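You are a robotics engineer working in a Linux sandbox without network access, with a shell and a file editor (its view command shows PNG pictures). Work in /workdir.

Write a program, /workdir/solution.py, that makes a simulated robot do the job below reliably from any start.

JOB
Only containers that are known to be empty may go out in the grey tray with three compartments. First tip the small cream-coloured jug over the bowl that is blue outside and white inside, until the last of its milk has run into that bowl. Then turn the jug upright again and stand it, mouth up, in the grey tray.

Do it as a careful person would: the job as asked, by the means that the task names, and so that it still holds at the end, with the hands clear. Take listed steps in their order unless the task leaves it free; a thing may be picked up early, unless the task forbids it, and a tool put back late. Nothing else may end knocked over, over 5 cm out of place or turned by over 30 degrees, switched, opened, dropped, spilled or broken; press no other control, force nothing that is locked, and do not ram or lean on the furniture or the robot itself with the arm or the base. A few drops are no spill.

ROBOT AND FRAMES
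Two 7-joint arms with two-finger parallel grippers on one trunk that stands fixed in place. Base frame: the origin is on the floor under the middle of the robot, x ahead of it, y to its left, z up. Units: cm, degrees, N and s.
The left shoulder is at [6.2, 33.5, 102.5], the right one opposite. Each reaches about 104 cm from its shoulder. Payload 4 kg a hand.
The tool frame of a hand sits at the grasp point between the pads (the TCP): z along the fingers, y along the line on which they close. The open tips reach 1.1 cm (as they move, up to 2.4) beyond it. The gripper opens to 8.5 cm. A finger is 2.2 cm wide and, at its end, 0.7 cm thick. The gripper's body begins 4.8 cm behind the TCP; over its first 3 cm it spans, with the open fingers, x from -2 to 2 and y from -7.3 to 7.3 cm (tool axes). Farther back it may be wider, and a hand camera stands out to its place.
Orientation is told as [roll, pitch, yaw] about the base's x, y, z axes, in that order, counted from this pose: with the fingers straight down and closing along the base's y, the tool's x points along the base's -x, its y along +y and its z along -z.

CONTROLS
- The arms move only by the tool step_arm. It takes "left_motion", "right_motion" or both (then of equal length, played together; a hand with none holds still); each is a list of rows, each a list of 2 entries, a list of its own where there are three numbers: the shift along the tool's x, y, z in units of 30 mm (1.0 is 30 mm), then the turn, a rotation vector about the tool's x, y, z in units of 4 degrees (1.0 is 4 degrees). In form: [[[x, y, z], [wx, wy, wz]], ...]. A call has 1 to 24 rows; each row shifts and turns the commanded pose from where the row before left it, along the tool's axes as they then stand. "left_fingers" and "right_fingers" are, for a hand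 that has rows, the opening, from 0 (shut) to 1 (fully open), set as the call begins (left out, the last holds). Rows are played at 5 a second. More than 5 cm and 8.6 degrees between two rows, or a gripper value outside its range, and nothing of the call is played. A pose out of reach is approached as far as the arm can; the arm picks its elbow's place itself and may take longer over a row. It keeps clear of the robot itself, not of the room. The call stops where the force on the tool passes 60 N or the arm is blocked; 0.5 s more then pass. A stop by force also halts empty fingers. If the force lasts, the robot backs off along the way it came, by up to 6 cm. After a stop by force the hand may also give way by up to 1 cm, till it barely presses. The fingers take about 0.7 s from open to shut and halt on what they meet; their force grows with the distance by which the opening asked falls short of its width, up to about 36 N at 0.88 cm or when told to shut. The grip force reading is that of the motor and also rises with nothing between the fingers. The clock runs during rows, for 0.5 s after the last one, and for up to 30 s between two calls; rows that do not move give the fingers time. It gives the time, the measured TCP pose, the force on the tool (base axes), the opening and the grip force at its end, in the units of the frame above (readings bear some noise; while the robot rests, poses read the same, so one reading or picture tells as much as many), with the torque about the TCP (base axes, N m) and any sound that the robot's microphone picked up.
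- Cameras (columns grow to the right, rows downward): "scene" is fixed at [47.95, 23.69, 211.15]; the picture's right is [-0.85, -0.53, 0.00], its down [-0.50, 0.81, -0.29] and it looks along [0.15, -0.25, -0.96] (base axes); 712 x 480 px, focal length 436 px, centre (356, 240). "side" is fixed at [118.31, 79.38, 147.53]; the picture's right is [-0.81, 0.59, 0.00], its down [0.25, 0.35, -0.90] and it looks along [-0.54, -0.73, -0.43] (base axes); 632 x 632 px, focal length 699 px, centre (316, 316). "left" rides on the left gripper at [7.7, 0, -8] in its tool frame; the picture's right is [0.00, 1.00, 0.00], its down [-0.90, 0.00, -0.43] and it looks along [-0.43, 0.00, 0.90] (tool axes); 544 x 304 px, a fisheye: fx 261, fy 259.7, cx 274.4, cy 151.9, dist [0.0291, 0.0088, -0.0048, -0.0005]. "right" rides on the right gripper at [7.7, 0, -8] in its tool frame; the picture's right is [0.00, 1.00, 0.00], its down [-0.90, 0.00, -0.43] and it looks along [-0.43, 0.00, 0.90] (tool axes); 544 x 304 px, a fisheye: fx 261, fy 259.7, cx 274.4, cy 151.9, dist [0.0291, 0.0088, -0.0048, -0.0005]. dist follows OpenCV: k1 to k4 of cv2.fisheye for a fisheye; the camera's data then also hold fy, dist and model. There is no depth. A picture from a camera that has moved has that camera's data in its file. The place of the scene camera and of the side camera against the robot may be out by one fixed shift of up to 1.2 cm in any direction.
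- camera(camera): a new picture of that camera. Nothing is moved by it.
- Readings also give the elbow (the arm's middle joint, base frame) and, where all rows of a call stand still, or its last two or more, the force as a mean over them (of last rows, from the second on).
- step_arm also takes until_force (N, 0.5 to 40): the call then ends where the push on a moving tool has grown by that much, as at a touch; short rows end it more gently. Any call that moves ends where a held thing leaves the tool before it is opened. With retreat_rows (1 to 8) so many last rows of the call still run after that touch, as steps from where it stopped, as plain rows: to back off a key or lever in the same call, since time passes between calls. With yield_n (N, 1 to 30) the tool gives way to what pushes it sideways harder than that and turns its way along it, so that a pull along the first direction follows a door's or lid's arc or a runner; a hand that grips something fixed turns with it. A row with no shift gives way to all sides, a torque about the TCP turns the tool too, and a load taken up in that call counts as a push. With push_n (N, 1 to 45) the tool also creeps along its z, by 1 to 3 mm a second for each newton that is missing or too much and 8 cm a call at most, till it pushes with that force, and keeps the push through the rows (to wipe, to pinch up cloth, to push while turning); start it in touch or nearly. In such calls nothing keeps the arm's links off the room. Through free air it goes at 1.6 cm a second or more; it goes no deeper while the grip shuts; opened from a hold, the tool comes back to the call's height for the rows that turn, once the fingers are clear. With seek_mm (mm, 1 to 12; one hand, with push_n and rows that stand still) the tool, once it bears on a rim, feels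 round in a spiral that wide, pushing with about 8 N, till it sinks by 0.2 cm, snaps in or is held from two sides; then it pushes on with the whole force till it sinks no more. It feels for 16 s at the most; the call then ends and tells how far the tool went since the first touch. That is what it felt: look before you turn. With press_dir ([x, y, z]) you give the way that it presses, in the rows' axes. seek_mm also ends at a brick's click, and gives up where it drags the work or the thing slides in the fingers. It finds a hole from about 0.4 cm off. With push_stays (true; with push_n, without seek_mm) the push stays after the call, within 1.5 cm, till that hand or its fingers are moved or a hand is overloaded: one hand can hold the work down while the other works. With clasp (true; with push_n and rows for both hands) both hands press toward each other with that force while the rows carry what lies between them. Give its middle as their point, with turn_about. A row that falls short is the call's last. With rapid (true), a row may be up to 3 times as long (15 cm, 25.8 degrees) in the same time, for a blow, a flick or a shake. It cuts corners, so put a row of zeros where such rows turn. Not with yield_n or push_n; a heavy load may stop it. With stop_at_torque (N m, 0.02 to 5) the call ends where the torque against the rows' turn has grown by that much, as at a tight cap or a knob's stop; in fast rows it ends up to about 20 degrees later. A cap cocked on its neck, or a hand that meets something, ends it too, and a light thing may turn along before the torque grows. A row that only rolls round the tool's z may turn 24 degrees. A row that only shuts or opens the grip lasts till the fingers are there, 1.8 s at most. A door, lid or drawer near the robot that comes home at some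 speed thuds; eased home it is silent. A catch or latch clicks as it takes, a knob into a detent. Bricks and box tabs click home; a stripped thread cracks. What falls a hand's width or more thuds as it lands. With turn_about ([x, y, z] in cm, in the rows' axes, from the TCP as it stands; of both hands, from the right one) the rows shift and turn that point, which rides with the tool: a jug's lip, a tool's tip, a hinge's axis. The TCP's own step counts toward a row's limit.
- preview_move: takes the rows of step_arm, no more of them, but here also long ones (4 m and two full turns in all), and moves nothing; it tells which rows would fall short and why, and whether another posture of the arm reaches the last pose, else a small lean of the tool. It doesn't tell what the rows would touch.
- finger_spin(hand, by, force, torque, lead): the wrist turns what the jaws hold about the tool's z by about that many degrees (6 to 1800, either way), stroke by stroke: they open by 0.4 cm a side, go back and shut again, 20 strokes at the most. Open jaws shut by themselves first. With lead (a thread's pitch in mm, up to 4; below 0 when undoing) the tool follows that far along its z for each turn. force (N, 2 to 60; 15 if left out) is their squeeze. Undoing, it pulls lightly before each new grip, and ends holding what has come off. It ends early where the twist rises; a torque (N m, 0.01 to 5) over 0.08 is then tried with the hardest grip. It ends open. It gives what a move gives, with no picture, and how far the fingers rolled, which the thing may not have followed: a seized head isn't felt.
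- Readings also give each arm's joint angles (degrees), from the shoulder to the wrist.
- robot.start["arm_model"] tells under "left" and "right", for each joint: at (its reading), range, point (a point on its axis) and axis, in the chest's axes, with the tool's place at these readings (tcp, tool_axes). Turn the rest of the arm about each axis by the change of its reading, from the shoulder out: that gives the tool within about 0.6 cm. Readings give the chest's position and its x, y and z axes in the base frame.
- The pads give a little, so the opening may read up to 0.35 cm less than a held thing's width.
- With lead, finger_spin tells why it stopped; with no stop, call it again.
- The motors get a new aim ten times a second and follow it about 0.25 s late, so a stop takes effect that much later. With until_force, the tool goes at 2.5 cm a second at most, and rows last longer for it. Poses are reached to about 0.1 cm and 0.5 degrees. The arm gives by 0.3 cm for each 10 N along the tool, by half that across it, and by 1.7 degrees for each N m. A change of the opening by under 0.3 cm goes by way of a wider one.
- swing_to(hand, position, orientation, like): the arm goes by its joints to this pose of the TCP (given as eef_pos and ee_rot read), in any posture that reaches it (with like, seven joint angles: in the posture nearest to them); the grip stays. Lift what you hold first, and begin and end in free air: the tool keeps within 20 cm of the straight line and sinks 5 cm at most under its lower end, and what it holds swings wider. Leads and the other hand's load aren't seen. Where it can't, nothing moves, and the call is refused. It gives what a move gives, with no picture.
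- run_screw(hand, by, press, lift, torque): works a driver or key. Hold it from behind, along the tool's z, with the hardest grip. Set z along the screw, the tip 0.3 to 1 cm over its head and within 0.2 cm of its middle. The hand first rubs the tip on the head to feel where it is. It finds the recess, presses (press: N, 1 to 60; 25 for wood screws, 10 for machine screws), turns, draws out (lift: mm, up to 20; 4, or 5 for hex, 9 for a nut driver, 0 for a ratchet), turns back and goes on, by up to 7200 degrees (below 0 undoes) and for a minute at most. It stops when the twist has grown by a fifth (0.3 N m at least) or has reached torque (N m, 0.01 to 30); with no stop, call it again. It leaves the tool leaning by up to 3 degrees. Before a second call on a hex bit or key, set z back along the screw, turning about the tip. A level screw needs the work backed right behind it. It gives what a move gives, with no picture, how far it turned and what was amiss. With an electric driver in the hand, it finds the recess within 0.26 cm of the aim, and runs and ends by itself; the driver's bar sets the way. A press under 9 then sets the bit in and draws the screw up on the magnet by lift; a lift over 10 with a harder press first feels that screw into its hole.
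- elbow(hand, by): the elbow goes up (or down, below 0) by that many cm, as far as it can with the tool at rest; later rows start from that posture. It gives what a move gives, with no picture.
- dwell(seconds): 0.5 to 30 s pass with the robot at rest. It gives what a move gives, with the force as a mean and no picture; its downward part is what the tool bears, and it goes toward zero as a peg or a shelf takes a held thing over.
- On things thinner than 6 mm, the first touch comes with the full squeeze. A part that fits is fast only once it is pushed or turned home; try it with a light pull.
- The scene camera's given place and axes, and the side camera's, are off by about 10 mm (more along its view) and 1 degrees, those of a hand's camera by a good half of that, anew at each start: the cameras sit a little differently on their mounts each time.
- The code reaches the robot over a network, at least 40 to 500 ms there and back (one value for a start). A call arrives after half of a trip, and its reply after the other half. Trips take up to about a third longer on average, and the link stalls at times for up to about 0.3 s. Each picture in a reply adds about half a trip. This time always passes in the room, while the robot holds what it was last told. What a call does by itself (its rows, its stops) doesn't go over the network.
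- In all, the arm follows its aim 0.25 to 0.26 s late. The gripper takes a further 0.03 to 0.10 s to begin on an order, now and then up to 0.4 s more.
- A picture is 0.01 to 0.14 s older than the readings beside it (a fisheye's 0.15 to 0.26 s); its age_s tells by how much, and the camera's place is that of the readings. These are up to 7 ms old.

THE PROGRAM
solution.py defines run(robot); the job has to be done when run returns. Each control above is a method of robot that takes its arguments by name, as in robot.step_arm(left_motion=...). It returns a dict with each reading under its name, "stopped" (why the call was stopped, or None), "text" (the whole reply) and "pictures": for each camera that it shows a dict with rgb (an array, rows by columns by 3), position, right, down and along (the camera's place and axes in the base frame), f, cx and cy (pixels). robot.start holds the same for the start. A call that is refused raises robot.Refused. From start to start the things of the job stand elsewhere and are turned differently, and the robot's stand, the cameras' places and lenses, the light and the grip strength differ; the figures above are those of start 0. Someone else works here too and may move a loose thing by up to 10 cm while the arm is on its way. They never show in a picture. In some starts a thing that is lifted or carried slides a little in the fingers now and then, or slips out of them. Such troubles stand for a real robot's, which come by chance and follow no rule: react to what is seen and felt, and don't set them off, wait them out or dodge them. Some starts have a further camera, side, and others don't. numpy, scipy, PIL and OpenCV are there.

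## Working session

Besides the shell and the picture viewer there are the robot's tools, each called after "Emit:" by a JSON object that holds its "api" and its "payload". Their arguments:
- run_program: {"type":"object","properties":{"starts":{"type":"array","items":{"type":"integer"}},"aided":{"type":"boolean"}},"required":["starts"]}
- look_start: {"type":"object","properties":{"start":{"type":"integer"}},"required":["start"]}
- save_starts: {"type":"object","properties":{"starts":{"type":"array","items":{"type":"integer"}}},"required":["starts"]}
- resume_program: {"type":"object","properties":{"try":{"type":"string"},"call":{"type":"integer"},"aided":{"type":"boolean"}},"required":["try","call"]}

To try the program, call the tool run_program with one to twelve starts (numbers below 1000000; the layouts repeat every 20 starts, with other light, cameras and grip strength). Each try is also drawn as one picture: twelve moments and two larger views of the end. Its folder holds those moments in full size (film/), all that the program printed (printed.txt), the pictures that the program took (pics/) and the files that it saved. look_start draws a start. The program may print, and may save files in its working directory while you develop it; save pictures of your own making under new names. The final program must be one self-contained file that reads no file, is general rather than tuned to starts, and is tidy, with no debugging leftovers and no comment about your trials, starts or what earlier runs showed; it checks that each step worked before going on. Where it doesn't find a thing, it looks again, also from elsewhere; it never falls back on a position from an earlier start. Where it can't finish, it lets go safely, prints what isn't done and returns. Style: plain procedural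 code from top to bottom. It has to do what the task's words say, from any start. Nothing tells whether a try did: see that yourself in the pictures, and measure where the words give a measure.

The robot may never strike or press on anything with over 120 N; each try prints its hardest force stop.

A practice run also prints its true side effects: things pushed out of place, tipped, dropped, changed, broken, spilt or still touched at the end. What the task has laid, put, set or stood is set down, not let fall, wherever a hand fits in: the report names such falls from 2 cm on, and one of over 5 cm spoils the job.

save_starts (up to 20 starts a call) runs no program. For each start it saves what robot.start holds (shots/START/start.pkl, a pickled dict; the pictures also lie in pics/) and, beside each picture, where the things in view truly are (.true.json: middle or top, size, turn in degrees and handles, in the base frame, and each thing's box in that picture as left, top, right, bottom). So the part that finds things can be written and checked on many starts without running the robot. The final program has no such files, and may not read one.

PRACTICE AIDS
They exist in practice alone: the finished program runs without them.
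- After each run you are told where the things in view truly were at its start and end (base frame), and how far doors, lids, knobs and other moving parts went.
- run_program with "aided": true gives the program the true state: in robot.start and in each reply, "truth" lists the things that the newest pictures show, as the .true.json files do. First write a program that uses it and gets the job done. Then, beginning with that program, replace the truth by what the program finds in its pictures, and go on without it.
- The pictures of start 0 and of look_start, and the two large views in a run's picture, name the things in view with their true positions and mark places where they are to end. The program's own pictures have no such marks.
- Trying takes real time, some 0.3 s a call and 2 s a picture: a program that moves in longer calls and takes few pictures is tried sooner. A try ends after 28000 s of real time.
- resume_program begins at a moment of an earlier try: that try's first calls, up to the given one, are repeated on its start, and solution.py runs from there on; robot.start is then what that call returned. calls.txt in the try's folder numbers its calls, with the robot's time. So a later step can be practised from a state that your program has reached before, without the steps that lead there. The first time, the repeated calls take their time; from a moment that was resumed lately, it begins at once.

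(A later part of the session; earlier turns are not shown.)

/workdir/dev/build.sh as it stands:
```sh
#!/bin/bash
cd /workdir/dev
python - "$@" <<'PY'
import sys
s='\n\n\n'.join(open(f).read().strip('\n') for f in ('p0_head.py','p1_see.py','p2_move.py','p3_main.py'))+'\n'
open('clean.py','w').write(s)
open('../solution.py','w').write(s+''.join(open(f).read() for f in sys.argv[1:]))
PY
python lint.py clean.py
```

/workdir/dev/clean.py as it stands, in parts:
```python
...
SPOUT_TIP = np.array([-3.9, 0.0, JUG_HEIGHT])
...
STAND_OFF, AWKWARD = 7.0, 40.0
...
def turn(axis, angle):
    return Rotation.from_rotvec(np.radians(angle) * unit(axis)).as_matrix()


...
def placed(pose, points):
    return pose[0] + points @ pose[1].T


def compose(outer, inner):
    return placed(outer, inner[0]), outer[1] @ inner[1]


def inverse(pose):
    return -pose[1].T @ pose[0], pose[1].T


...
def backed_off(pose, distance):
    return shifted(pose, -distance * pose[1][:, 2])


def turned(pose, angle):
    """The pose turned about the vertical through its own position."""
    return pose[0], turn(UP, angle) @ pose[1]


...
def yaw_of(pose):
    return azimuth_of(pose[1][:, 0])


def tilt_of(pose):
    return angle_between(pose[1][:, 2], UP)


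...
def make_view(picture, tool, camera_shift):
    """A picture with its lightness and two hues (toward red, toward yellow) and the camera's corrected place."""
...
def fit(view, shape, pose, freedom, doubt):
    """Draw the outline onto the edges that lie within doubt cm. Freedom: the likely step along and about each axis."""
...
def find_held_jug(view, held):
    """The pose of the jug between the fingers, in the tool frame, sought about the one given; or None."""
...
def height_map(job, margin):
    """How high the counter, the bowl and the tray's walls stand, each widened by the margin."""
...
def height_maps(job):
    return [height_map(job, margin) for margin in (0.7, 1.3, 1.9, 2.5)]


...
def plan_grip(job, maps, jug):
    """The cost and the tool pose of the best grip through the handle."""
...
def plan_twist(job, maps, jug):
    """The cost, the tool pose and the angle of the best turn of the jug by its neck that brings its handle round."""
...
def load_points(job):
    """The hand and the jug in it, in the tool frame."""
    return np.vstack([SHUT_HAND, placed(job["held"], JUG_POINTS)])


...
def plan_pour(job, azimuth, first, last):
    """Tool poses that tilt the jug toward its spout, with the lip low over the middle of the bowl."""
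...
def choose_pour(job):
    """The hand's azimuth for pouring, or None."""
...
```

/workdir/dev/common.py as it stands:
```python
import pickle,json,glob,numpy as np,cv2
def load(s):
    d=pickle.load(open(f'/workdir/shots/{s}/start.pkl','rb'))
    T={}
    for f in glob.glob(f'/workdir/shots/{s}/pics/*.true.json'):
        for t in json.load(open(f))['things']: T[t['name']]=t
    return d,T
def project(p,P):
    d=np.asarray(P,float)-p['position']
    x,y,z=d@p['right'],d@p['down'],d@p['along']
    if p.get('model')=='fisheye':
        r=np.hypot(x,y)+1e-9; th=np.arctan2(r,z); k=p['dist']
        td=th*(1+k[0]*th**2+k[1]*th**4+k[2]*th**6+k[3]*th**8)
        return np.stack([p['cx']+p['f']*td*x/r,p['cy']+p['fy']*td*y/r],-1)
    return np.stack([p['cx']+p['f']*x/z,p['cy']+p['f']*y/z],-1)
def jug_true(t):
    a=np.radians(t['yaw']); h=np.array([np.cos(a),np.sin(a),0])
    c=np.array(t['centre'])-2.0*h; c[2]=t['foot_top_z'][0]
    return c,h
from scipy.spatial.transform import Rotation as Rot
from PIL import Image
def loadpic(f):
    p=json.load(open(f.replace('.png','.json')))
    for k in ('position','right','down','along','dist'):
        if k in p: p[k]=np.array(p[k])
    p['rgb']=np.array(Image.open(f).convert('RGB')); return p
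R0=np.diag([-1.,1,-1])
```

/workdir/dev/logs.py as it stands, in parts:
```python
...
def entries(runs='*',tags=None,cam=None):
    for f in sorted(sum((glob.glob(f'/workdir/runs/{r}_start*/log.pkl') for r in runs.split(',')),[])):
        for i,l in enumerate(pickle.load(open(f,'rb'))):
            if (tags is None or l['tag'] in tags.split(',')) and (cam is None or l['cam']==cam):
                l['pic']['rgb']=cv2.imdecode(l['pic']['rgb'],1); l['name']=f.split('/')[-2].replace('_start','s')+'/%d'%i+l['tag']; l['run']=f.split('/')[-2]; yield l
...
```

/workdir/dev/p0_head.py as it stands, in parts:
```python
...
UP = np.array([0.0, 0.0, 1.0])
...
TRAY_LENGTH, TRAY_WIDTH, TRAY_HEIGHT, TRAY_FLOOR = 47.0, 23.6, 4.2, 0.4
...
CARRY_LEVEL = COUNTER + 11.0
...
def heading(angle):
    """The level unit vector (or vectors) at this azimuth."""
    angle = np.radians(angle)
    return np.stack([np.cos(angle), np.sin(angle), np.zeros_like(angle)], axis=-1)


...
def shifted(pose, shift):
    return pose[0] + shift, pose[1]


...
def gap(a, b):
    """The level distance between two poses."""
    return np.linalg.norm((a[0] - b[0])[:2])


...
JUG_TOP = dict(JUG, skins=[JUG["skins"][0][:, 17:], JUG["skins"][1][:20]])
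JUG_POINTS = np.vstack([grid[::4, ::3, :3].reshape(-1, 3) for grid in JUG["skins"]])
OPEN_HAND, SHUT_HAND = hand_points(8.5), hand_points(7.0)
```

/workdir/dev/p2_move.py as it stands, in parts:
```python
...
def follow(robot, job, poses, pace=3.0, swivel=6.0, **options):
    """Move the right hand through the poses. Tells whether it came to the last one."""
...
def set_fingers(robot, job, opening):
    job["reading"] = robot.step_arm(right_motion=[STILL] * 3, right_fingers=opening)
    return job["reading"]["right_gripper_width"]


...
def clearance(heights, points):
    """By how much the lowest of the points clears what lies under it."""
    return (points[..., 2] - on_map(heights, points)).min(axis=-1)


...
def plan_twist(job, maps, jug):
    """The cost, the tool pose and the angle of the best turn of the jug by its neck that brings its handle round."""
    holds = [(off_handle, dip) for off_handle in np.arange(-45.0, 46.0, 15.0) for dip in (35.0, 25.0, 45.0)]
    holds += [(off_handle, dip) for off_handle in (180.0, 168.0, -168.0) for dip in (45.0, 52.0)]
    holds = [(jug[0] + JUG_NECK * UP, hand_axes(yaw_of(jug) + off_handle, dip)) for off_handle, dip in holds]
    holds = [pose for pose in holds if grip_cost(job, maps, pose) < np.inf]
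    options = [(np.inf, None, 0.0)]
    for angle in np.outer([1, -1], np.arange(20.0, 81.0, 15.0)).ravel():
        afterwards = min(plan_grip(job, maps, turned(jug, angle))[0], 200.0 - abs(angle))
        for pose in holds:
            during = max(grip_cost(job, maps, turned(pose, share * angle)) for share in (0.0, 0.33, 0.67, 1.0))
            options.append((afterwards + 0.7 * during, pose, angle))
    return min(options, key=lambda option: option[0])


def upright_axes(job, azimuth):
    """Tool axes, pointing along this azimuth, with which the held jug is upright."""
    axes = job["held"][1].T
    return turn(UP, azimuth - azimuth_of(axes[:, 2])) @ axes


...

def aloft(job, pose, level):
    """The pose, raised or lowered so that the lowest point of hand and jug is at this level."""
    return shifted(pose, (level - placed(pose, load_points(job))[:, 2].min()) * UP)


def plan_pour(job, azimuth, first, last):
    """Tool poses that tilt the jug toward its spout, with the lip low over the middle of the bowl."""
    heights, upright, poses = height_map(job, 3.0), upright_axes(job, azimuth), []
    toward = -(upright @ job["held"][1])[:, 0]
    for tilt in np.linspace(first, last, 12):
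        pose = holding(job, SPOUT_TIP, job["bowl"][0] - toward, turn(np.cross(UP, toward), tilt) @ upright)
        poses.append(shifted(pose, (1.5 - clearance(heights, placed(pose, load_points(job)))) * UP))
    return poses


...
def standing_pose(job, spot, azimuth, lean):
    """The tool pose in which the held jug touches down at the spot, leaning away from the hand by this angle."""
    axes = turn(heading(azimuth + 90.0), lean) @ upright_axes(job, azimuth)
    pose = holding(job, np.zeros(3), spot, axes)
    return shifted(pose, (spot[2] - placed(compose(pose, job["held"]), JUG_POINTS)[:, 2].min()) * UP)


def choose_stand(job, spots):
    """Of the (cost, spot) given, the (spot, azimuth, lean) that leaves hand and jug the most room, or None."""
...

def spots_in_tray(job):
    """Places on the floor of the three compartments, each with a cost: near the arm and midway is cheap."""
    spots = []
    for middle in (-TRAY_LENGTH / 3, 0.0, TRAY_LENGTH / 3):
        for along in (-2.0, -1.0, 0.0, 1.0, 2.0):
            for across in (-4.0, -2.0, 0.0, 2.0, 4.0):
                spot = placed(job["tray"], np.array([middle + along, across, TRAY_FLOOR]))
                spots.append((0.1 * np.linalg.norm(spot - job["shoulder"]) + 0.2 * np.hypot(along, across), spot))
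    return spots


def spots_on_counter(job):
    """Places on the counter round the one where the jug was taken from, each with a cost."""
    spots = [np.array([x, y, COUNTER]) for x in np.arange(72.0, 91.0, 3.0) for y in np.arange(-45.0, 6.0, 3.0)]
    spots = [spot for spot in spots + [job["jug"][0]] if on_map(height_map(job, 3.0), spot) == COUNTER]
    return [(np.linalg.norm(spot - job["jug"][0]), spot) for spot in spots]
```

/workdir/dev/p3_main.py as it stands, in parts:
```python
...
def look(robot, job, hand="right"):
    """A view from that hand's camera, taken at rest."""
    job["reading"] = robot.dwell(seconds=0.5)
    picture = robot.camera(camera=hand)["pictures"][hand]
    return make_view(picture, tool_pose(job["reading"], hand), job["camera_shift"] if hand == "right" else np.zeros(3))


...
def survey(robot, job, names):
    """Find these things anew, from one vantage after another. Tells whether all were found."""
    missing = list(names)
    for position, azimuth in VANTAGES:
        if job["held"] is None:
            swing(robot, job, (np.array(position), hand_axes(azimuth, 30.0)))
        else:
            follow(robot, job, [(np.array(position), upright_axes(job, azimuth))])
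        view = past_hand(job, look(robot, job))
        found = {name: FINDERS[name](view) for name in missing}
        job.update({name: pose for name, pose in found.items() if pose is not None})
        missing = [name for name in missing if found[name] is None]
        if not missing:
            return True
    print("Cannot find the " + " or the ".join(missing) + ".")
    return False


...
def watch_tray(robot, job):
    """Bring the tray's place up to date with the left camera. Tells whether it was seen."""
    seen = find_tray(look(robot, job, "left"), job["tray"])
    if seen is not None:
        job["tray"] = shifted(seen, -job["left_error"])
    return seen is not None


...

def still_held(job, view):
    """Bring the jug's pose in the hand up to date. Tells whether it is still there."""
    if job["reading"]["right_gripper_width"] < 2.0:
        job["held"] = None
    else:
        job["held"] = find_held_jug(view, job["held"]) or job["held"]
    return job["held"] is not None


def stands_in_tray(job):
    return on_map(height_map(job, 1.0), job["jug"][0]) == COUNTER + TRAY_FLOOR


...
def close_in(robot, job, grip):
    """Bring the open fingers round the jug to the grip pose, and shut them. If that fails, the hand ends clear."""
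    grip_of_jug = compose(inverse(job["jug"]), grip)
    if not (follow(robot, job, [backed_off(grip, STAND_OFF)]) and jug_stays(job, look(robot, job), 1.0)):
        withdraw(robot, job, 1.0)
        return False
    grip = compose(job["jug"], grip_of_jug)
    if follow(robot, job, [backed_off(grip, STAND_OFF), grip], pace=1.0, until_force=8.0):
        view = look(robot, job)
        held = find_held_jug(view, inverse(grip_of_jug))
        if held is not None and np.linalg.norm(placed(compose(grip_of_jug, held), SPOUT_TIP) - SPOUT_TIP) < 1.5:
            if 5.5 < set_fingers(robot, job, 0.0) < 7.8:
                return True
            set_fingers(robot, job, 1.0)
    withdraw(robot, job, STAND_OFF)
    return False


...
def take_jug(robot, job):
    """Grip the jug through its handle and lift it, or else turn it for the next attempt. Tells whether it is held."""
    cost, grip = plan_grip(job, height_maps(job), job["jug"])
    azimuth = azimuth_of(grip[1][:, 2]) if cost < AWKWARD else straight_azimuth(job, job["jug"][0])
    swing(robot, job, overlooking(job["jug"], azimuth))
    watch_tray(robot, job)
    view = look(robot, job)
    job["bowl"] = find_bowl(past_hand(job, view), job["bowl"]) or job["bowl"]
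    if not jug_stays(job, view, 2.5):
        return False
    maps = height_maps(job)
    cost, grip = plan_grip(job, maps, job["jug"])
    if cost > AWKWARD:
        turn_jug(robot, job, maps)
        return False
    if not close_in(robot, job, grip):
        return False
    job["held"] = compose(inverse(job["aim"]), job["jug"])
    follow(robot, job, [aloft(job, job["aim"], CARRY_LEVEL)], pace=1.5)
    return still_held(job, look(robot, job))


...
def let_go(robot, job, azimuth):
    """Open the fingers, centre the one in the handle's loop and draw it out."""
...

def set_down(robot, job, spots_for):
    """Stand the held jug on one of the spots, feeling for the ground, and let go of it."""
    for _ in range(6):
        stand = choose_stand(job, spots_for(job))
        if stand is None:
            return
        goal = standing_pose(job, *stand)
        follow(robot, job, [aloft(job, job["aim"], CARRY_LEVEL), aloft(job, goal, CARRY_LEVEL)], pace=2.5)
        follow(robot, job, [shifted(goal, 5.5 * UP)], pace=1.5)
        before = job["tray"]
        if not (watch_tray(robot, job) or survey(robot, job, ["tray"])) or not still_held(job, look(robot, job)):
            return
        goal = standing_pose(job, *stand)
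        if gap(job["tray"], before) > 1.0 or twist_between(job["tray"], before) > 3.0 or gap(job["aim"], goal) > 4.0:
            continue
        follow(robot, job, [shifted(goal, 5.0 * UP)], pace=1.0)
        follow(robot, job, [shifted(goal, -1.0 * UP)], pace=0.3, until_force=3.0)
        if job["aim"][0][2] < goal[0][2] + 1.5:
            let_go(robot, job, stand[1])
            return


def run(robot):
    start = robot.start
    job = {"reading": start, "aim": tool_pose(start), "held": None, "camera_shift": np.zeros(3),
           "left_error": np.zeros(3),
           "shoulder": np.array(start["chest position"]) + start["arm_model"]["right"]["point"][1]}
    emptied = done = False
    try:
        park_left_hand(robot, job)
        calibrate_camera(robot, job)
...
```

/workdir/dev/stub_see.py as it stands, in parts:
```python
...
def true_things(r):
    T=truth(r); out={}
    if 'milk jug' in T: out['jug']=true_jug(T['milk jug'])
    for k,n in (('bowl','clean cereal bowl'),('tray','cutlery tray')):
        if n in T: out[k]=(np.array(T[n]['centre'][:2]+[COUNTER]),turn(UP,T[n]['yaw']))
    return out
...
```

```bash
cd /workdir/dev; cat > t_pour.py <<'EOF'
import time
from common import load
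exec(open('clean.py').read()+open('stub_see.py').read())
np.set_printoptions(precision=1,suppress=True,linewidth=200)
for s in range(20):
    d,T=load(s); job=true_things({'truth':list(T.values())}); job['shoulder']=np.array([6.27,-33.47,102.48])
    g=plan_grip(job,height_maps(job),job['jug'])
    if g[0]>40:
        _,p,a=plan_twist(job,height_maps(job),job['jug']); job['jug']=turned(job['jug'],a); g=plan_grip(job,height_maps(job),job['jug'])
    h0=compose(inverse(g[1]),job['jug'])
    for pitch in ((0,20) if s<6 else (0,)):
        job['held']=compose((np.zeros(3),turn(np.array([0,1.,0]),-pitch)),h0)
        az=choose_pour(job); P=plan_pour(job,az,0.,132.)
        print(s,round(tilt_of(g[1])-90),pitch,'lip',np.array([placed(compose(p,job['held']),SPOUT_TIP)[2]-97.8 for p in P]),'low',np.array([placed(p,load_points(job))[:,2].min()-91 for p in P[::2]+P[-1:]]),'wristz %.0f'%(backed_off(P[-1],31)[0][2]))
EOF
python t_pour.py
```

```text
0 20 0 lip [11.5 11.  10.1  8.8  7.2  6.2  5.6  4.8  4.4  4.4  4.3  5.9] low [8.3 8.3 8.3 8.3 8.3 6.5 6.6] wristz 103
0 20 20 lip [11.5 11.  10.1  8.8  7.6  6.9  6.1  5.   4.1  3.6  2.9  3.6] low [8.3 8.3 8.3 8.3 8.3 7.6 7.8] wristz 108
1 20 0 lip [11.5 11.  10.1  8.8  7.2  6.2  5.6  4.8  4.4  4.4  4.3  5.9] low [8.3 8.3 8.3 8.3 8.3 6.5 6.6] wristz 103
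1 20 20 lip [11.5 11.  10.1  8.8  7.6  6.9  6.1  5.   4.1  3.6  2.9  3.6] low [8.3 8.3 8.3 8.3 8.3 7.6 7.8] wristz 108
2 20 0 lip [11.5 11.  10.1  8.8  7.2  6.   5.3  4.4  4.   3.8  3.8  5.3] low [8.3 8.3 8.3 8.3 8.3 6.7 6.7] wristz 104
2 20 20 lip [11.5 11.  10.1  8.8  7.3  6.6  5.7  4.6  3.8  3.2  2.6  3.2] low [8.3 8.3 8.3 8.3 8.3 8.2 8.2] wristz 109
3 20 0 lip [11.5 11.  10.1  8.8  7.2  6.2  5.6  4.8  4.4  4.4  4.3  5.9] low [8.3 8.3 8.3 8.3 8.3 6.5 6.6] wristz 103
3 20 20 lip [11.5 11.  10.1  8.8  7.6  6.9  6.1  5.   4.1  3.6  2.9  3.6] low [8.3 8.3 8.3 8.3 8.3 7.6 7.8] wristz 108
4 20 0 lip [11.5 11.  10.1  8.8  7.2  6.2  5.6  4.8  4.4  4.4  4.3  5.9] low [8.3 8.3 8.3 8.3 8.3 6.5 6.6] wristz 103
4 20 20 lip [11.5 11.  10.1  8.8  7.6  6.9  6.1  5.   4.1  3.6  2.9  3.6] low [8.3 8.3 8.3 8.3 8.3 7.6 7.8] wristz 108
5 20 0 lip [11.5 11.  10.1  8.8  7.2  6.   5.3  4.4  4.   3.8  3.8  5.3] low [8.3 8.3 8.3 8.3 8.3 6.7 6.7] wristz 104
5 20 20 lip [11.5 11.  10.1  8.8  7.3  6.6  5.7  4.6  3.8  3.2  2.6  3.2] low [8.3 8.3 8.3 8.3 8.3 8.2 8.2] wristz 109
6 20 0 lip [11.5 11.  10.1  8.8  7.2  6.2  5.6  4.8  4.4  4.4  4.3  5.9] low [8.3 8.3 8.3 8.3 8.3 6.5 6.6] wristz 103
7 20 0 lip [11.5 11.  10.1  8.8  7.2  6.2  5.6  4.8  4.4  4.4  4.3  5.9] low [8.3 8.3 8.3 8.3 8.3 6.5 6.6] wristz 103
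8 20 0 lip [11.5 11.  10.1  8.8  7.2  6.2  5.6  4.8  4.4  4.4  4.3  5.9] low [8.3 8.3 8.3 8.3 8.3 6.5 6.6] wristz 103
9 20 0 lip [11.5 11.  10.1  8.8  7.2  6.2  5.6  4.8  4.4  4.4  4.3  5.9] low [8.3 8.3 8.3 8.3 8.3 6.5 6.6] wristz 103
10 20 0 lip [11.5 11.  10.1  8.8  7.2  6.2  5.6  4.8  4.4  4.4  4.3  5.9] low [8.3 8.3 8.3 8.3 8.3 6.5 6.6] wristz 103
11 20 0 lip [11.5 11.  10.1  8.8  7.2  6.2  5.6  4.8  4.4  4.4  4.3  5.9] low [8.3 8.3 8.3 8.3 8.3 6.5 6.6] wristz 103
12 20 0 lip [11.5 11.  10.1  8.8  7.2  5.7  5.   4.1  3.7  3.4  3.2  4.9] low [8.3 8.3 8.3 8.3 8.3 7.  7. ] wristz 105
13 20 0 lip [11.5 11.  10.1  8.8  7.2  6.2  5.6  4.8  4.4  4.4  4.3  5.9] low [8.3 8.3 8.3 8.3 8.3 6.5 6.6] wristz 103
14 20 0 lip [11.5 11.  10.1  8.8  7.2  6.2  5.6  4.8  4.4  4.4  4.3  5.9] low [8.3 8.3 8.3 8.3 8.3 6.5 6.6] wristz 103
15 20 0 lip [11.5 11.  10.1  8.8  7.2  6.2  5.6  4.8  4.4  4.4  4.3  5.9] low [8.3 8.3 8.3 8.3 8.3 6.5 6.6] wristz 103
16 20 0 lip [11.5 11.  10.1  8.8  7.2  6.2  5.6  4.8  4.4  4.4  4.3  5.9] low [8.3 8.3 8.3 8.3 8.3 6.5 6.6] wristz 103
17 20 0 lip [11.5 11.  10.1  8.8  7.2  6.2  5.6  4.8  4.4  4.4  4.3  5.9] low [8.3 8.3 8.3 8.3 8.3 6.5 6.6] wristz 103
18 20 0 lip [11.5 11.  10.1  8.8  7.2  6.4  5.8  5.1  4.9  4.9  4.8  6.2] low [8.3 8.3 8.3 8.3 8.3 5.8 5.7] wristz 102
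19 20 0 lip [11.5 11.  10.1  8.8  7.2  6.2  5.6  4.8  4.4  4.4  4.3  5.9] low [8.3 8.3 8.3 8.3 8.3 6.5 6.6] wristz 103
```

Emit:
{"api": "run_program", "payload": {"starts": [20,22,31,38], "aided": true}}

```text
start 20: the program ran to its end; ended at 132 s after 55 calls; force stops 0; side effects: none; picture: runs/011_start20/film.png
truly, at the start (base frame, cm): milk jug middle [88.9, -5.3, 96.0], turned 93.0 degrees; clean cereal bowl middle [74.2, -37.0, 94.4], turned -28.0 degrees; cutlery tray middle [80.0, 30.0, 93.2], turned -90.0 degrees
truly, at the end (base frame, cm): milk jug middle [80.9, 16.6, 96.4], turned 115.0 degrees; clean cereal bowl middle [74.2, -37.0, 94.4], turned -28.0 degrees; cutlery tray middle [80.0, 30.0, 93.2], turned -90.0 degrees
truly, parts that move: cutlery drawer slides from 0 (shut) to 420 (open) mm: 0 at the start, 0 to 0 on the way, 0 at the end; bowl drawer slides from 0 (shut) to 420 (open) mm: 0 at the start, 0 to 0 on the way, 0 at the end; left rack release button slides from 0 (shut) to 3 (open) mm: -0 at the start, -0 to -0 on the way, -0 at the end; left folding tine row turns from 0 (shut) to 68 (open) degrees: 0 at the start, 0 to 0 on the way, 0 at the end
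Done: the milk is in the bowl and the jug stands in the tray.

start 22: the program ran to its end; ended at 127 s after 55 calls; force stops 0; side effects: none; picture: runs/011_start22/film.png
truly, at the start (base frame, cm): milk jug middle [93.4, -9.6, 96.0], turned -87.0 degrees; clean cereal bowl middle [91.7, -27.9, 94.4], turned -92.0 degrees; cutlery tray middle [73.4, 7.6, 93.0], turned 91.0 degrees
truly, at the end (base frame, cm): milk jug middle [78.7, -8.0, 96.3], turned -71.0 degrees; clean cereal bowl middle [91.7, -27.9, 94.4], turned -92.0 degrees; cutlery tray middle [73.4, 7.6, 93.0], turned 91.0 degrees
truly, parts that move: cutlery drawer slides from 0 (shut) to 420 (open) mm: 0 at the start, 0 to 0 on the way, 0 at the end; bowl drawer slides from 0 (shut) to 420 (open) mm: 0 at the start, 0 to 0 on the way, 0 at the end; left rack release button slides from 0 (shut) to 3 (open) mm: -0 at the start, -0 to -0 on the way, -0 at the end
Done: the milk is in the bowl and the jug stands in the tray.

start 31: the program ran to its end; ended at 163 s after 78 calls; force stops 0; side effects: none; picture: runs/011_start31/film.png
truly, at the start (base frame, cm): milk jug middle [72.6, -11.0, 96.0], turned -155.0 degrees; clean cereal bowl middle [68.8, -40.0, 94.4], turned -89.0 degrees; cutlery tray middle [80.0, 25.0, 93.2], turned -90.0 degrees
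truly, at the end (base frame, cm): milk jug middle [81.9, 11.2, 96.4], turned 112.0 degrees; clean cereal bowl middle [68.8, -40.0, 94.4], turned -89.0 degrees; cutlery tray middle [80.0, 25.0, 93.2], turned -90.0 degrees
truly, parts that move: left rack release button slides from 0 (shut) to 3 (open) mm: -0 at the start, -0 to -0 on the way, -0 at the end; cutlery drawer slides from 0 (shut) to 420 (open) mm: 0 at the start, 0 to 0 on the way, 0 at the end; left folding tine row turns from 0 (shut) to 68 (open) degrees: 0 at the start, 0 to 0 on the way, 0 at the end; bowl drawer slides from 0 (shut) to 420 (open) mm: 0 at the start, 0 to 0 on the way, 0 at the end
Done: the milk is in the bowl and the jug stands in the tray.

start 38: the program ran to its end; ended at 170 s after 78 calls; force stops 0; side effects: none; picture: runs/011_start38/film.png
truly, at the start (base frame, cm): milk jug middle [78.0, -20.2, 96.0], turned -11.0 degrees; clean cereal bowl middle [70.8, -39.4, 94.4], turned 106.0 degrees; cutlery tray middle [80.0, 30.0, 93.2], turned -90.0 degrees
truly, at the end (base frame, cm): milk jug middle [82.4, 14.0, 96.4], turned -65.0 degrees; clean cereal bowl middle [70.8, -39.4, 94.4], turned 106.0 degrees; cutlery tray middle [80.0, 30.0, 93.2], turned -90.0 degrees
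truly, parts that move: left rack release button slides from 0 (shut) to 3 (open) mm: -0 at the start, -0 to -0 on the way, -0 at the end; left folding tine row turns from 0 (shut) to 68 (open) degrees: 0 at the start, 0 to 0 on the way, 0 at the end; cutlery drawer slides from 0 (shut) to 420 (open) mm: 0 at the start, 0 to 0 on the way, 0 at the end; bowl drawer slides from 0 (shut) to 420 (open) mm: 0 at the start, 0 to 0 on the way, 0 at the end
Done: the milk is in the bowl and the jug stands in the tray.
```

```bash
cd /workdir/runs; cat 011_start31/notes.txt; cat 011_start22/notes.txt
```

```text
> calibrate_camera
 0 right t=16 w=8.56 g=0 q=[ 40   5  28  98  29  21 -35] ez=144 fz=0.50
    find_camera_shift 34/-99/-99 [ 0.65 -0.05 -0.57]
 1 right t=20 w=8.56 g=0 q=[ 65  12  44  92  33  27 -48] ez=144 fz=0.10
    find_camera_shift 35/-99/-99 [ 0.75 -0.04 -0.54]
< calibrate_camera None
> survey
 2 right t=26 w=8.56 g=0 q=[-20 -18 -52 112  35  32 -59] ez=143 fz=-0.40
    find_jug 108/30/75 err [-0.17 -0.19] -0
    find_bowl 72/-99/-99 err [-0.36  0.12] 0
    find_tray 79/45/-99 err [ 0.4  -0.11] -1
< survey True
 3 left t=32 w=8.56 g=0 q=[-20 -18 -52 112  35  32 -59] ez=143 fz=0.00
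    find_tray 75/-99/-99 err [0.1  0.27] -0
> take_jug
 4 left t=38 w=8.56 g=0 q=[ 13   8  -5 112  -1   2   2] ez=144 fz=0.80
    find_tray 75/-99/-99 err [0.13 0.27] -0
 5 right t=41 w=8.56 g=0 q=[ 13   8  -5 112  -1   2   2] ez=144 fz=0.00
    find_bowl 33/-5/-99 err [-0.35  0.23] 0
    find_jug 118/20/73 err [-0.16 -0.09] -0
>> turn_jug
>>> close_in
 6 right t=46 w=8.56 g=0 q=[-13  30 -33  88  -6  24  31] ez=139 fz=0.40
    find_jug 74/-99/42 err [-0.17 -0.08] -1
 7 right t=51 w=8.56 g=0 q=[ -5  38 -27  84  -4  20  28] ez=136 fz=-0.40
    find_held_jug 34/29/32 err [-0.11 -0.03  0.14] [ 1  2 -1]  tilt 0 tcp [ 0.2 -0.1  8.6]
<<< close_in True
<< turn_jug None
< take_jug False
> survey
 8 right t=70 w=8.51 g=0 q=[-21 -18 -52 112  35  32 -59] ez=143 fz=-0.10
    find_jug 139/36/87 err [-0.05 -0.03] 0
    find_bowl 73/-99/-99 err [-0.35  0.1 ] 0
    find_tray 80/48/-99 err [ 0.4  -0.14] -1
< survey True
 9 left t=75 w=8.51 g=0 q=[-21 -18 -52 112  35  32 -59] ez=143 fz=-0.90
    find_tray 75/-99/-99 err [0.1  0.27] -0
> take_jug
 10 left t=84 w=8.51 g=0 q=[-49  33 -63  94 -25  28  68] ez=138 fz=0.30
    find_tray 74/-99/-99 err [0.11 0.27] -0
 11 right t=87 w=8.51 g=0 q=[-49  33 -63  94 -25  28  68] ez=138 fz=-0.50
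    find_bowl none NONE
    find_jug 123/-99/68 err [-0.08  0.13] 1
>> close_in
 12 right t=91 w=8.51 g=0 q=[-44  66 -74 103 -17  -4  85] ez=120 fz=-0.60
    find_jug 120/-99/69 err [-0.08  0.21] -1
 13 right t=96 w=8.51 g=0 q=[-34  69 -70  96 -17  -7  84] ez=118 fz=1.00
    find_held_jug 61/14/23 err [ 0.06 -0.19 -0.04] [ 2  0 -1]  tilt 0 tcp [ 0.1 -0.7  6.1]
<< close_in True
 14 right t=101 w=7.02 g=33 q=[-33  54 -67  91 -23   4  76] ez=128 fz=-2.90
    find_held_jug 56/20/22 err [ 0.09 -0.18 -0.09] [ 3  0 -1]  tilt 0 tcp [ 0.1 -0.7  6. ]
< take_jug True
> pour
>> aim_at_bowl
 15 right t=108 w=7.02 g=33 q=[-48  68 -85 124 -22 -69  20] ez=119 fz=-3.20
    find_held_jug 59/14/-99 err [ 0.04 -0.07 -0.13] [ 3  1 -1]  tilt 55 tcp [ 0.1 -0.6  6.1]
    find_bowl 14/-5/-99 err [0.08 0.16] 0
<< aim_at_bowl -13.868153749883714
  weight [0.2, -0.4, -2.6]
 16 right t=123 w=7.02 g=33 q=[-55  98 -97 126   9 -67 -35] ez=97 fz=-2.60
    find_held_jug 52/24/8 err [ 0.02 -0.15 -0.15] [ 3  0 -1]  tilt 133 tcp [ 0.1 -0.6  6.1]
< pour True
> set_down
 17 left t=136 w=7.02 g=32 q=[ 12  60 -49  68 -53 -38  82] ez=124 fz=-3.10
    find_tray 69/46/-99 err [0.1  0.27] -1
 18 right t=139 w=7.02 g=32 q=[ 12  60 -49  68 -53 -38  82] ez=124 fz=-2.10
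    find_held_jug 54/9/34 err [-0.   -0.14 -0.19] [ 3  0 -1]  tilt 1 tcp [ 0.1 -0.6  6. ]
  STOP step_arm stopped in row 20 (right hand): the force on the tool changed by as much as was asked; the commanded
  SHORT [-0.1  0.2  0.9] 0 [ 12  65 -49  71 -42 -41  73]
>> let_go
 19 right t=148 w=8.54 g=0 q=[ 12  65 -49  71 -42 -41  73] ez=121 fz=-0.80
    find_held_jug 53/20/19 err [ 0.05 -0.14 -0.05] [3 0 0]  tilt 0 tcp [ 0.1 -0.6  6. ]
<< let_go None
< set_down None
> survey
 20 right t=163 w=8.54 g=0 q=[-21 -18 -52 112  34  32 -58] ez=142 fz=-0.30
    find_jug 126/38/86 err [0.71 0.27] 1
    find_bowl 72/-99/-99 err [-0.41  0.14] 0
    find_tray 76/27/-99 err [ 0.42 -0.11] -1
< survey True
Done: the milk is in the bowl and the jug stands in the tray.
> calibrate_camera
 0 right t=16 w=8.53 g=0 q=[ 37   5  24  98  31  21 -37] ez=144 fz=0.90
    find_camera_shift 42/-99/-99 [-0.08  0.22  0.09]
 1 right t=20 w=8.53 g=0 q=[ 65  12  44  92  33  27 -48] ez=144 fz=0.30
    find_camera_shift 42/-99/-99 [-0.09  0.22  0.09]
< calibrate_camera None
> survey
 2 right t=28 w=8.53 g=0 q=[-20 -18 -52 112  35  32 -59] ez=142 fz=1.60
    find_jug 91/48/64 err [-0.24  0.03] -4
    find_bowl 74/-99/-99 err [0.07 0.19] 0
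    find_tray 66/25/-99 err [0.03 0.63] 0
< survey True
 3 left t=34 w=8.53 g=0 q=[-20 -18 -52 112  35  32 -59] ez=142 fz=-0.10
    find_tray 81/38/-99 err [0.56 0.32] 0
> take_jug
 4 left t=42 w=8.53 g=0 q=[ 32  32  17  77   7  15 -18] ez=138 fz=-1.00
    find_tray 79/56/-99 err [0.51 0.32] 0
 5 right t=45 w=8.53 g=0 q=[ 32  32  17  77   7  15 -18] ez=138 fz=-0.90
    find_bowl 38/-20/-99 err [-0.18  0.34] 0
    find_jug 102/-99/58 err [-0.09 -0.12] -1
>> close_in
 6 right t=50 w=8.53 g=0 q=[ 44  55  40  80  -4 -13 -30] ez=126 fz=0.20
    find_jug 99/-99/56 err [-0.   -0.16] 0
 7 right t=57 w=8.53 g=0 q=[ 36  63  35  63  -3  -7 -31] ez=122 fz=-0.50
    find_held_jug 44/15/-99 err [-0.02  0.2  -0.12] [-4  1  1]  tilt 0 tcp [-0.   0.5  6. ]
<< close_in True
 8 right t=64 w=7.00 g=39 q=[ 33  54  30  57   0   5 -26] ez=127 fz=-3.00
    find_held_jug 37/20/16 err [-0.08  0.14 -0.17] [-5  2  1]  tilt 0 tcp [0.1 0.5 6. ]
< take_jug True
> pour
>> aim_at_bowl
 9 right t=72 w=7.00 g=39 q=[ 15  53  29  79  12 -32  24] ez=128 fz=-2.40
    find_held_jug 55/26/-99 err [-0.04  0.21 -0.14] [-4  1  1]  tilt 56 tcp [0.2 0.5 6. ]
    find_bowl 11/-99/-99 err [0.23 0.06] 0
<< aim_at_bowl 11.974161961826908
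  weight [0.0, 0.4, -2.9]
 10 right t=86 w=7.00 g=39 q=[ 37  76  73  82 -14 -48  74] ez=112 fz=-3.30
    find_held_jug 56/21/16 err [-0.03  0.22 -0.11] [-3  1  0]  tilt 133 tcp [0.2 0.5 6. ]
< pour True
> set_down
 11 left t=100 w=7.00 g=40 q=[ 21  39   2  99   2 -32  -2] ez=135 fz=-2.70
    find_tray 82/50/-99 err [0.57 0.26] 0
 12 right t=104 w=7.00 g=39 q=[ 21  39   2  99   2 -32  -2] ez=135 fz=-2.00
    find_held_jug 47/17/7 err [ 0.04  0.1  -0.14] [-4  1  1]  tilt 4 tcp [0.2 0.5 6. ]
  STOP step_arm stopped in row 19 (right hand): the force on the tool changed by as much as was asked; the commanded
  SHORT [0.1 0.1 1.2] 0 [ 21  45   2 101   2 -40  -1]
>> let_go
 13 right t=113 w=8.51 g=0 q=[ 21  45   2 101   2 -40  -1] ez=132 fz=-0.20
    find_held_jug 62/17/15 err [0.01 0.11 0.06] [-1  1  0]  tilt 0 tcp [0.1 0.3 6.2]
<< let_go None
< set_down None
> survey
 14 right t=126 w=8.51 g=0 q=[-20 -18 -52 112  35  32 -59] ez=143 fz=-0.50
    find_jug 83/49/67 err [0.22 0.44] -1
    find_bowl 70/-99/-99 err [0.08 0.17] 0
    find_tray 59/26/-99 err [-0.48  0.57] -1
< survey True
Done: the milk is in the bowl and the jug stands in the tray.
```

View /workdir/runs/011_start31/film.png

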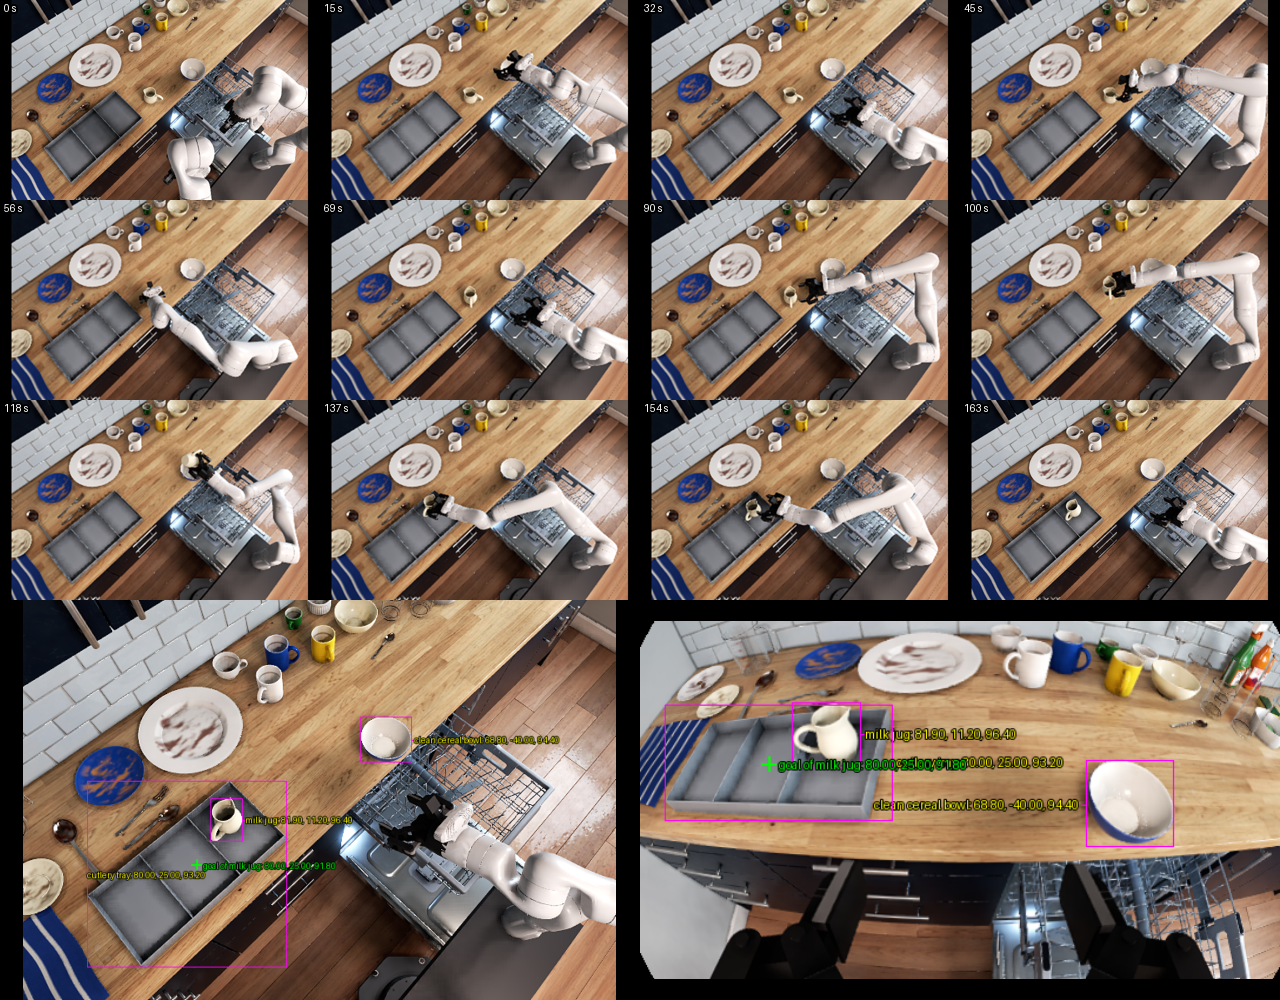

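```bash
cd /workdir/dev; python - <<'EOF'
s=open('p2_move.py').read()
old=s[s.index("def aloft("):s.index("def plan_pour")]
new='''def aloft(job, pose):
    """The pose, raised if need be so that hand and jug pass over the things on the counter."""
    return shifted(pose, max(CARRY_LEVEL - placed(pose, load_points(job))[:, 2].min(), 0.0) * UP)


'''
s=s.replace(old,new)
old=s[s.index("def spots_in_tray"):s.index("def spots_on_counter")]
new='''def spots_in_tray(job):
    """Places on the floor of the three compartments, each with a cost: the middle of the tray is the cheapest."""
    spots = []
    for middle in (-TRAY_LENGTH / 3, 0.0, TRAY_LENGTH / 3):
        for along in (-2.0, -1.0, 0.0, 1.0, 2.0):
            for across in (-4.0, -2.0, 0.0, 2.0, 4.0):
                spot = placed(job["tray"], np.array([middle + along, across, TRAY_FLOOR]))
                spots.append((0.1 * np.linalg.norm(spot - job["shoulder"]) + 0.3 * np.hypot(middle + along, across),
                              spot))
    return spots


'''
s=s.replace(old,new)
s=s.replace('''        afterwards = min(plan_grip(job, maps, turned(jug, angle))[0], 200.0 - abs(angle))
''','''        afterwards = min(plan_grip(job, maps, turned(jug, angle))[0], 200.0 - abs(angle))
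        sweep = np.vstack([placed(turned(jug, part), HANDLE_POINTS) for part in np.linspace(10.0, abs(angle), 8) * np.sign(angle)])
        if clearance(maps[0], sweep) < 0.0:
            continue
''').replace('''        sweep = np.vstack([placed(turned(jug, part), HANDLE_POINTS) for part in np.linspace(10.0, abs(angle), 8) * np.sign(angle)])
''','''        sweep = np.vstack([placed(turned(jug, share * angle), HANDLE_POINTS) for share in np.linspace(0.2, 1.0, 8)])
''')
open('p2_move.py','w').write(s)
s=open('p0_head.py').read()
s=s.replace('''OPEN_HAND, SHUT_HAND =''','''HANDLE_POINTS = JUG_POINTS[JUG_POINTS[:, 0] > 5.0]
OPEN_HAND, SHUT_HAND =''')
open('p0_head.py','w').write(s)
s=open('p3_main.py').read()
s=s.replace(", CARRY_LEVEL)",")")
s=s.replace("follow(robot, job, [(np.array(position), upright_axes(job, azimuth))])","follow(robot, job, [aloft(job, job[\"aim\"]), (np.array(position), upright_axes(job, azimuth))], pace=2.5)")
old=s[s.index("def still_held"):s.index("def stands_in_tray")]
new='''def still_held(robot, job, view):
    """Bring the jug's pose in the hand up to date. If the jug is gone, open and raise the hand, and tell so."""
    if job["reading"]["right_gripper_width"] > 2.0:
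        job["held"] = find_held_jug(view, job["held"]) or job["held"]
        return True
    print("The jug has slipped out of the hand.")
    job["held"] = None
    follow(robot, job, [shifted(job["aim"], 8.0 * UP)])
    set_fingers(robot, job, 1.0)
    return False


'''
s=s.replace(old,new).replace("still_held(job,","still_held(robot, job,")
old=s[s.index("        view = look(robot, job)\n        held = find_held_jug(view, inverse"):s.index("            if 5.5 < set_fingers")]
new='''        score, seen = fit(look(robot, job), JUG_TOP, job["jug"], [1, 1, 0, 0, 0, 10], 0.8)
        if score > 15.0 and gap(seen, job["jug"]) < 1.0:
'''
s=s.replace(old,new)
old=s[s.index("def set_down"):s.index("def run(")]
new='''def set_down(robot, job, spots_for):
    """Hover over one of the spots till a fresh look confirms it, lower the jug till it touches, and let go."""
    for attempt in range(8):
        stand = choose_stand(job, spots_for(job))
        if stand is None:
            return
        goal = standing_pose(job, *stand)
        hover = shifted(goal, 5.5 * UP)
        if np.linalg.norm(job["aim"][0] - hover[0]) < 4.0:
            follow(robot, job, [hover], pace=1.0)
            follow(robot, job, [shifted(goal, -UP)], pace=0.3, until_force=3.0)
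            if job["aim"][0][2] < goal[0][2] + 1.0:
                let_go(robot, job, stand[1])
                return
        follow(robot, job, [aloft(job, job["aim"]), aloft(job, goal)], pace=2.5)
        follow(robot, job, [hover], pace=1.5)
        if not still_held(robot, job, look(robot, job)):
            return
        if not watch_tray(robot, job) and attempt == 0:
            survey(robot, job, ["tray"])


'''
s=s.replace(old,new).replace('''                break
            set_fingers(robot, job, 1.0)
''','''                break
''')
open('p3_main.py','w').write(s)
EOF
bash build.sh shadow.py; awk 'length>120{print FILENAME": "FNR": "$0}' clean.py
cat > t_in.py <<'EOF'
from logs import *
exec(open('clean.py').read())
np.set_printoptions(precision=1,suppress=True,linewidth=200)
Q,cam,mount=pickle.load(open('shape2.pkl','rb')); rng=np.random.default_rng(0)
prev=None
for l in entries('007,009,010,011','in,close_in','right'):
    p=l['pic']; R=l['tool'][1]; tool=(p['position']-R@[7.71,0,-8.],R)
    T=l['things']['jug']
    if gap(tool,T)>3: continue
    sh=l['shift'] if 'shift' in l else R.T@np.array([p['right'],p['down'],p['along']]).T@cam[l['run']][:3]
    v=make_view(p,tool,sh); s,q=fit(v,JUG_TOP,T,[1,1,0,0,0,10],0.8)
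    bad=[fit(v,JUG_TOP,shifted(T,heading(a)*d),[1,1,0,0,0,10],0.8) for d in (2.5,4) for a in range(0,360,45)]
    print(l['name'],'h %.1f'%(tool[0][2]-91),round(s),round(gap(q,T),2),'false',np.sort([b[0] for b in bad if gap(b[1],T)>1])[-3:])
EOF
python t_in.py
```

```text
undefined: [] unused: []
long lines: [393, 953] lines 953
clean.py: 393:             fits += [fit(view, JUG, turned(place, yaw), [1, 1, 0, 0, 0, 10], 0.6) for yaw in yaws[scores.argsort()[-3:]]]
clean.py: 953:         print("Not done: " + ("" if emptied else "the jug is not emptied, and ") + "the jug does not stand in the tray.")
007s0/5in h 8.2 39 0.11 false [-2.4  1.5  2.1]
007s1/5in h 8.2 37 0.34 false [-1.5  0.2  2.4]
007s11/9in h 8.2 53 0.14 false [0.2 1.5 9.1]
007s11/15in h 8.3 56 0.17 false [-0.9 -0.7  1.9]
007s11/21in h 8.1 54 0.17 false [-2.6  0.9  6.3]
007s11/30in h 8.3 35 0.18 false [-3.  -1.9 -1.5]
007s2/7in h 8.2 33 0.14 false [-1.7 -1.4  2. ]
009s11/7in h 6.0 58 0.31 false [-4.4 -1.8  6.2]
009s9/5in h 6.0 60 0.22 false [-5.9  0.7  1.5]
010s10/5in h 6.0 48 0.06 false [-3.5 -1.3  0.8]
010s11/5in h 8.5 31 0.28 false [0.8 1.2 3.4]
010s11/9in h 6.1 58 0.12 false [-5.1  0.4  1.1]
010s12/5in h 6.0 61 0.11 false [-1.9  0.5  2.8]
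010s18/5in h 8.5 35 0.21 false [0.3 2.7 7.8]
010s18/9in h 5.9 40 0.25 false [-1.6 -1.1 -0.2]
010s2/5in h 6.0 41 0.23 false [-5.2 -3.9 -0.2]
010s5/5in h 6.0 43 0.17 false [-0.5  0.5  2.2]
011s20/7close_in h 6.0 55 0.14 false [-3.6 -1.6  1.3]
011s22/7close_in h 6.0 34 0.24 false [-3.3 -2.   0.8]
011s31/7close_in h 8.6 22 0.14 false [3.1 3.2 3.3]
011s31/13close_in h 6.1 56 0.26 false [-2.1  1.7  5.7]
011s38/7close_in h 8.6 38 0.2 false [-3.5 -2.1  6.5]
011s38/13close_in h 5.9 45 0.22 false [0.2 1.  2. ]
```

```bash
cd /workdir/dev; cat > t_rand.py <<'EOF'
import time,sys
from common import load
exec(open('clean.py').read()+open('stub_see.py').read())
np.set_printoptions(precision=1,suppress=True,linewidth=200)
rng=np.random.default_rng(int(sys.argv[1])); L=[true_things({'truth':list(load(s)[1].values())}) for s in range(20)]
def free(job):
    J=placed(job['jug'],JUG_POINTS)
    if clearance(height_map(job,0.8),J)<-0.05 or J[:,0].min()<65 or J[:,0].max()>99: return False
    B=job['bowl'][0]
    if not 68<B[0]<95: return False
    loc=np.abs(placed(inverse(job['tray']),B))[:2]-[23.5,11.8]
    return np.linalg.norm(np.maximum(loc,0))>8 and job['tray'][0][0]>70 and job['tray'][0][0]<88
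n=0;res={}
while n<int(sys.argv[2]):
    job=dict(L[rng.integers(20)],shoulder=np.array([6.27,-33.47,102.48]))
    job['jug']=turned(job['jug'],rng.uniform(0,360))
    k=rng.choice(['jug','jug','bowl','tray']); job[k]=shifted(job[k],heading(rng.uniform(0,360))*rng.uniform(3,10))
    if not free(job): continue
    n+=1; tw=[]; out='ok'; y0=yaw_of(job['jug'])
    for i in range(6):
        maps=height_maps(job); c,g=plan_grip(job,maps,job['jug'])
        if c<AWKWARD: break
        c2,p,a=plan_twist(job,maps,job['jug'])
        if c2==np.inf: out='notwist c=%.0f'%c; break
        tw.append(a); job['jug']=turned(job['jug'],a)
    else: out='loop c=%.0f'%c
    if out=='ok':
        job['held']=compose((np.zeros(3),turn(np.array([0,1.,0]),-rng.choice([0,10,20]))),compose(inverse(g),job['jug']))
        if choose_pour(job) is None: out='nopour'
        st=choose_stand(job,spots_in_tray(job))
        if st is None: out='nostand'
        else: res.setdefault('mid',[]).append(abs(placed(inverse(job['tray']),st[0])[0])<7)
    res.setdefault(out.split()[0],[]).append(len(tw))
    if out!='ok' or len(tw)>1: print(out,tw,'jug',job['jug'][0][:2],round(y0),'bowl',job['bowl'][0][:2],'tray',job['tray'][0][:2])
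print({k:np.bincount(v) for k,v in res.items()})
EOF
export OMP_NUM_THREADS=1 OPENBLAS_NUM_THREADS=1; time (python t_rand.py 1 100 > /tmp/r1.txt & python t_rand.py 2 100; wait; cat /tmp/r1.txt)
```

```text
loop c=inf [np.float64(35.0), np.float64(-35.0), np.float64(35.0), np.float64(-35.0), np.float64(35.0), np.float64(-35.0)] jug [91.  -9.4] -177 bowl [ 80.1 -46.7] tray [84.6 21.7]
loop c=inf [np.float64(35.0), np.float64(-35.0), np.float64(35.0), np.float64(-35.0), np.float64(35.0), np.float64(-35.0)] jug [91.  -9.4] 178 bowl [ 82.5 -40.3] tray [80. 20.]
notwist c=inf [] jug [92.9 -9.9] 163 bowl [ 74.2 -37. ] tray [80. 30.]
ok [np.float64(-20.0), np.float64(-65.0)] jug [84.1 -8.3] -106 bowl [ 80.1 -46.7] tray [80. 20.]
loop c=inf [np.float64(20.0), np.float64(-20.0), np.float64(20.0), np.float64(-20.0), np.float64(20.0), np.float64(-20.0)] jug [92.4 -9.2] -161 bowl [ 81.  -37.5] tray [78.7 33.4]
notwist c=inf [] jug [ 93.3 -12.1] 165 bowl [ 91.7 -27.9] tray [73.4  7.6]
{'mid': array([44, 51]), 'ok': array([63, 31,  1]), 'loop': array([0, 0, 0, 0, 0, 0, 3]), 'notwist': array([2])}
loop c=46 [np.float64(80.0), np.float64(-80.0), np.float64(80.0), np.float64(-80.0), np.float64(80.0), np.float64(-80.0)] jug [84.2 -6.6] 160 bowl [ 78.7 -28.2] tray [76.  22.3]
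notwist c=inf [] jug [87.4 -2.9] -88 bowl [ 72.4 -31.6] tray [84.5 25.6]
loop c=inf [np.float64(80.0), np.float64(80.0), np.float64(-80.0), np.float64(80.0), np.float64(-80.0), np.float64(80.0)] jug [ 76.  -19.8] -88 bowl [ 68.5 -31.4] tray [80. 30.]
loop c=inf [np.float64(-35.0), np.float64(35.0), np.float64(-35.0), np.float64(35.0), np.float64(-35.0), np.float64(35.0)] jug [ 93.6 -18.3] -149 bowl [ 83.6 -40.6] tray [80. 30.]
loop c=46 [np.float64(-35.0), np.float64(50.0), np.float64(20.0), np.float64(-50.0), np.float64(-20.0), np.float64(50.0)] jug [88.1 -4.9] -159 bowl [ 78.7 -28.2] tray [80. 25.]
notwist c=inf [] jug [88.3 -8.2] -92 bowl [ 86.5 -43.9] tray [80. 20.]
{'mid': array([34, 60]), 'ok': array([63, 31]), 'loop': array([0, 0, 0, 0, 0, 0, 4]), 'notwist': array([2])}
real	2m48.938s
user	5m27.157s
sys	0m5.349s
```

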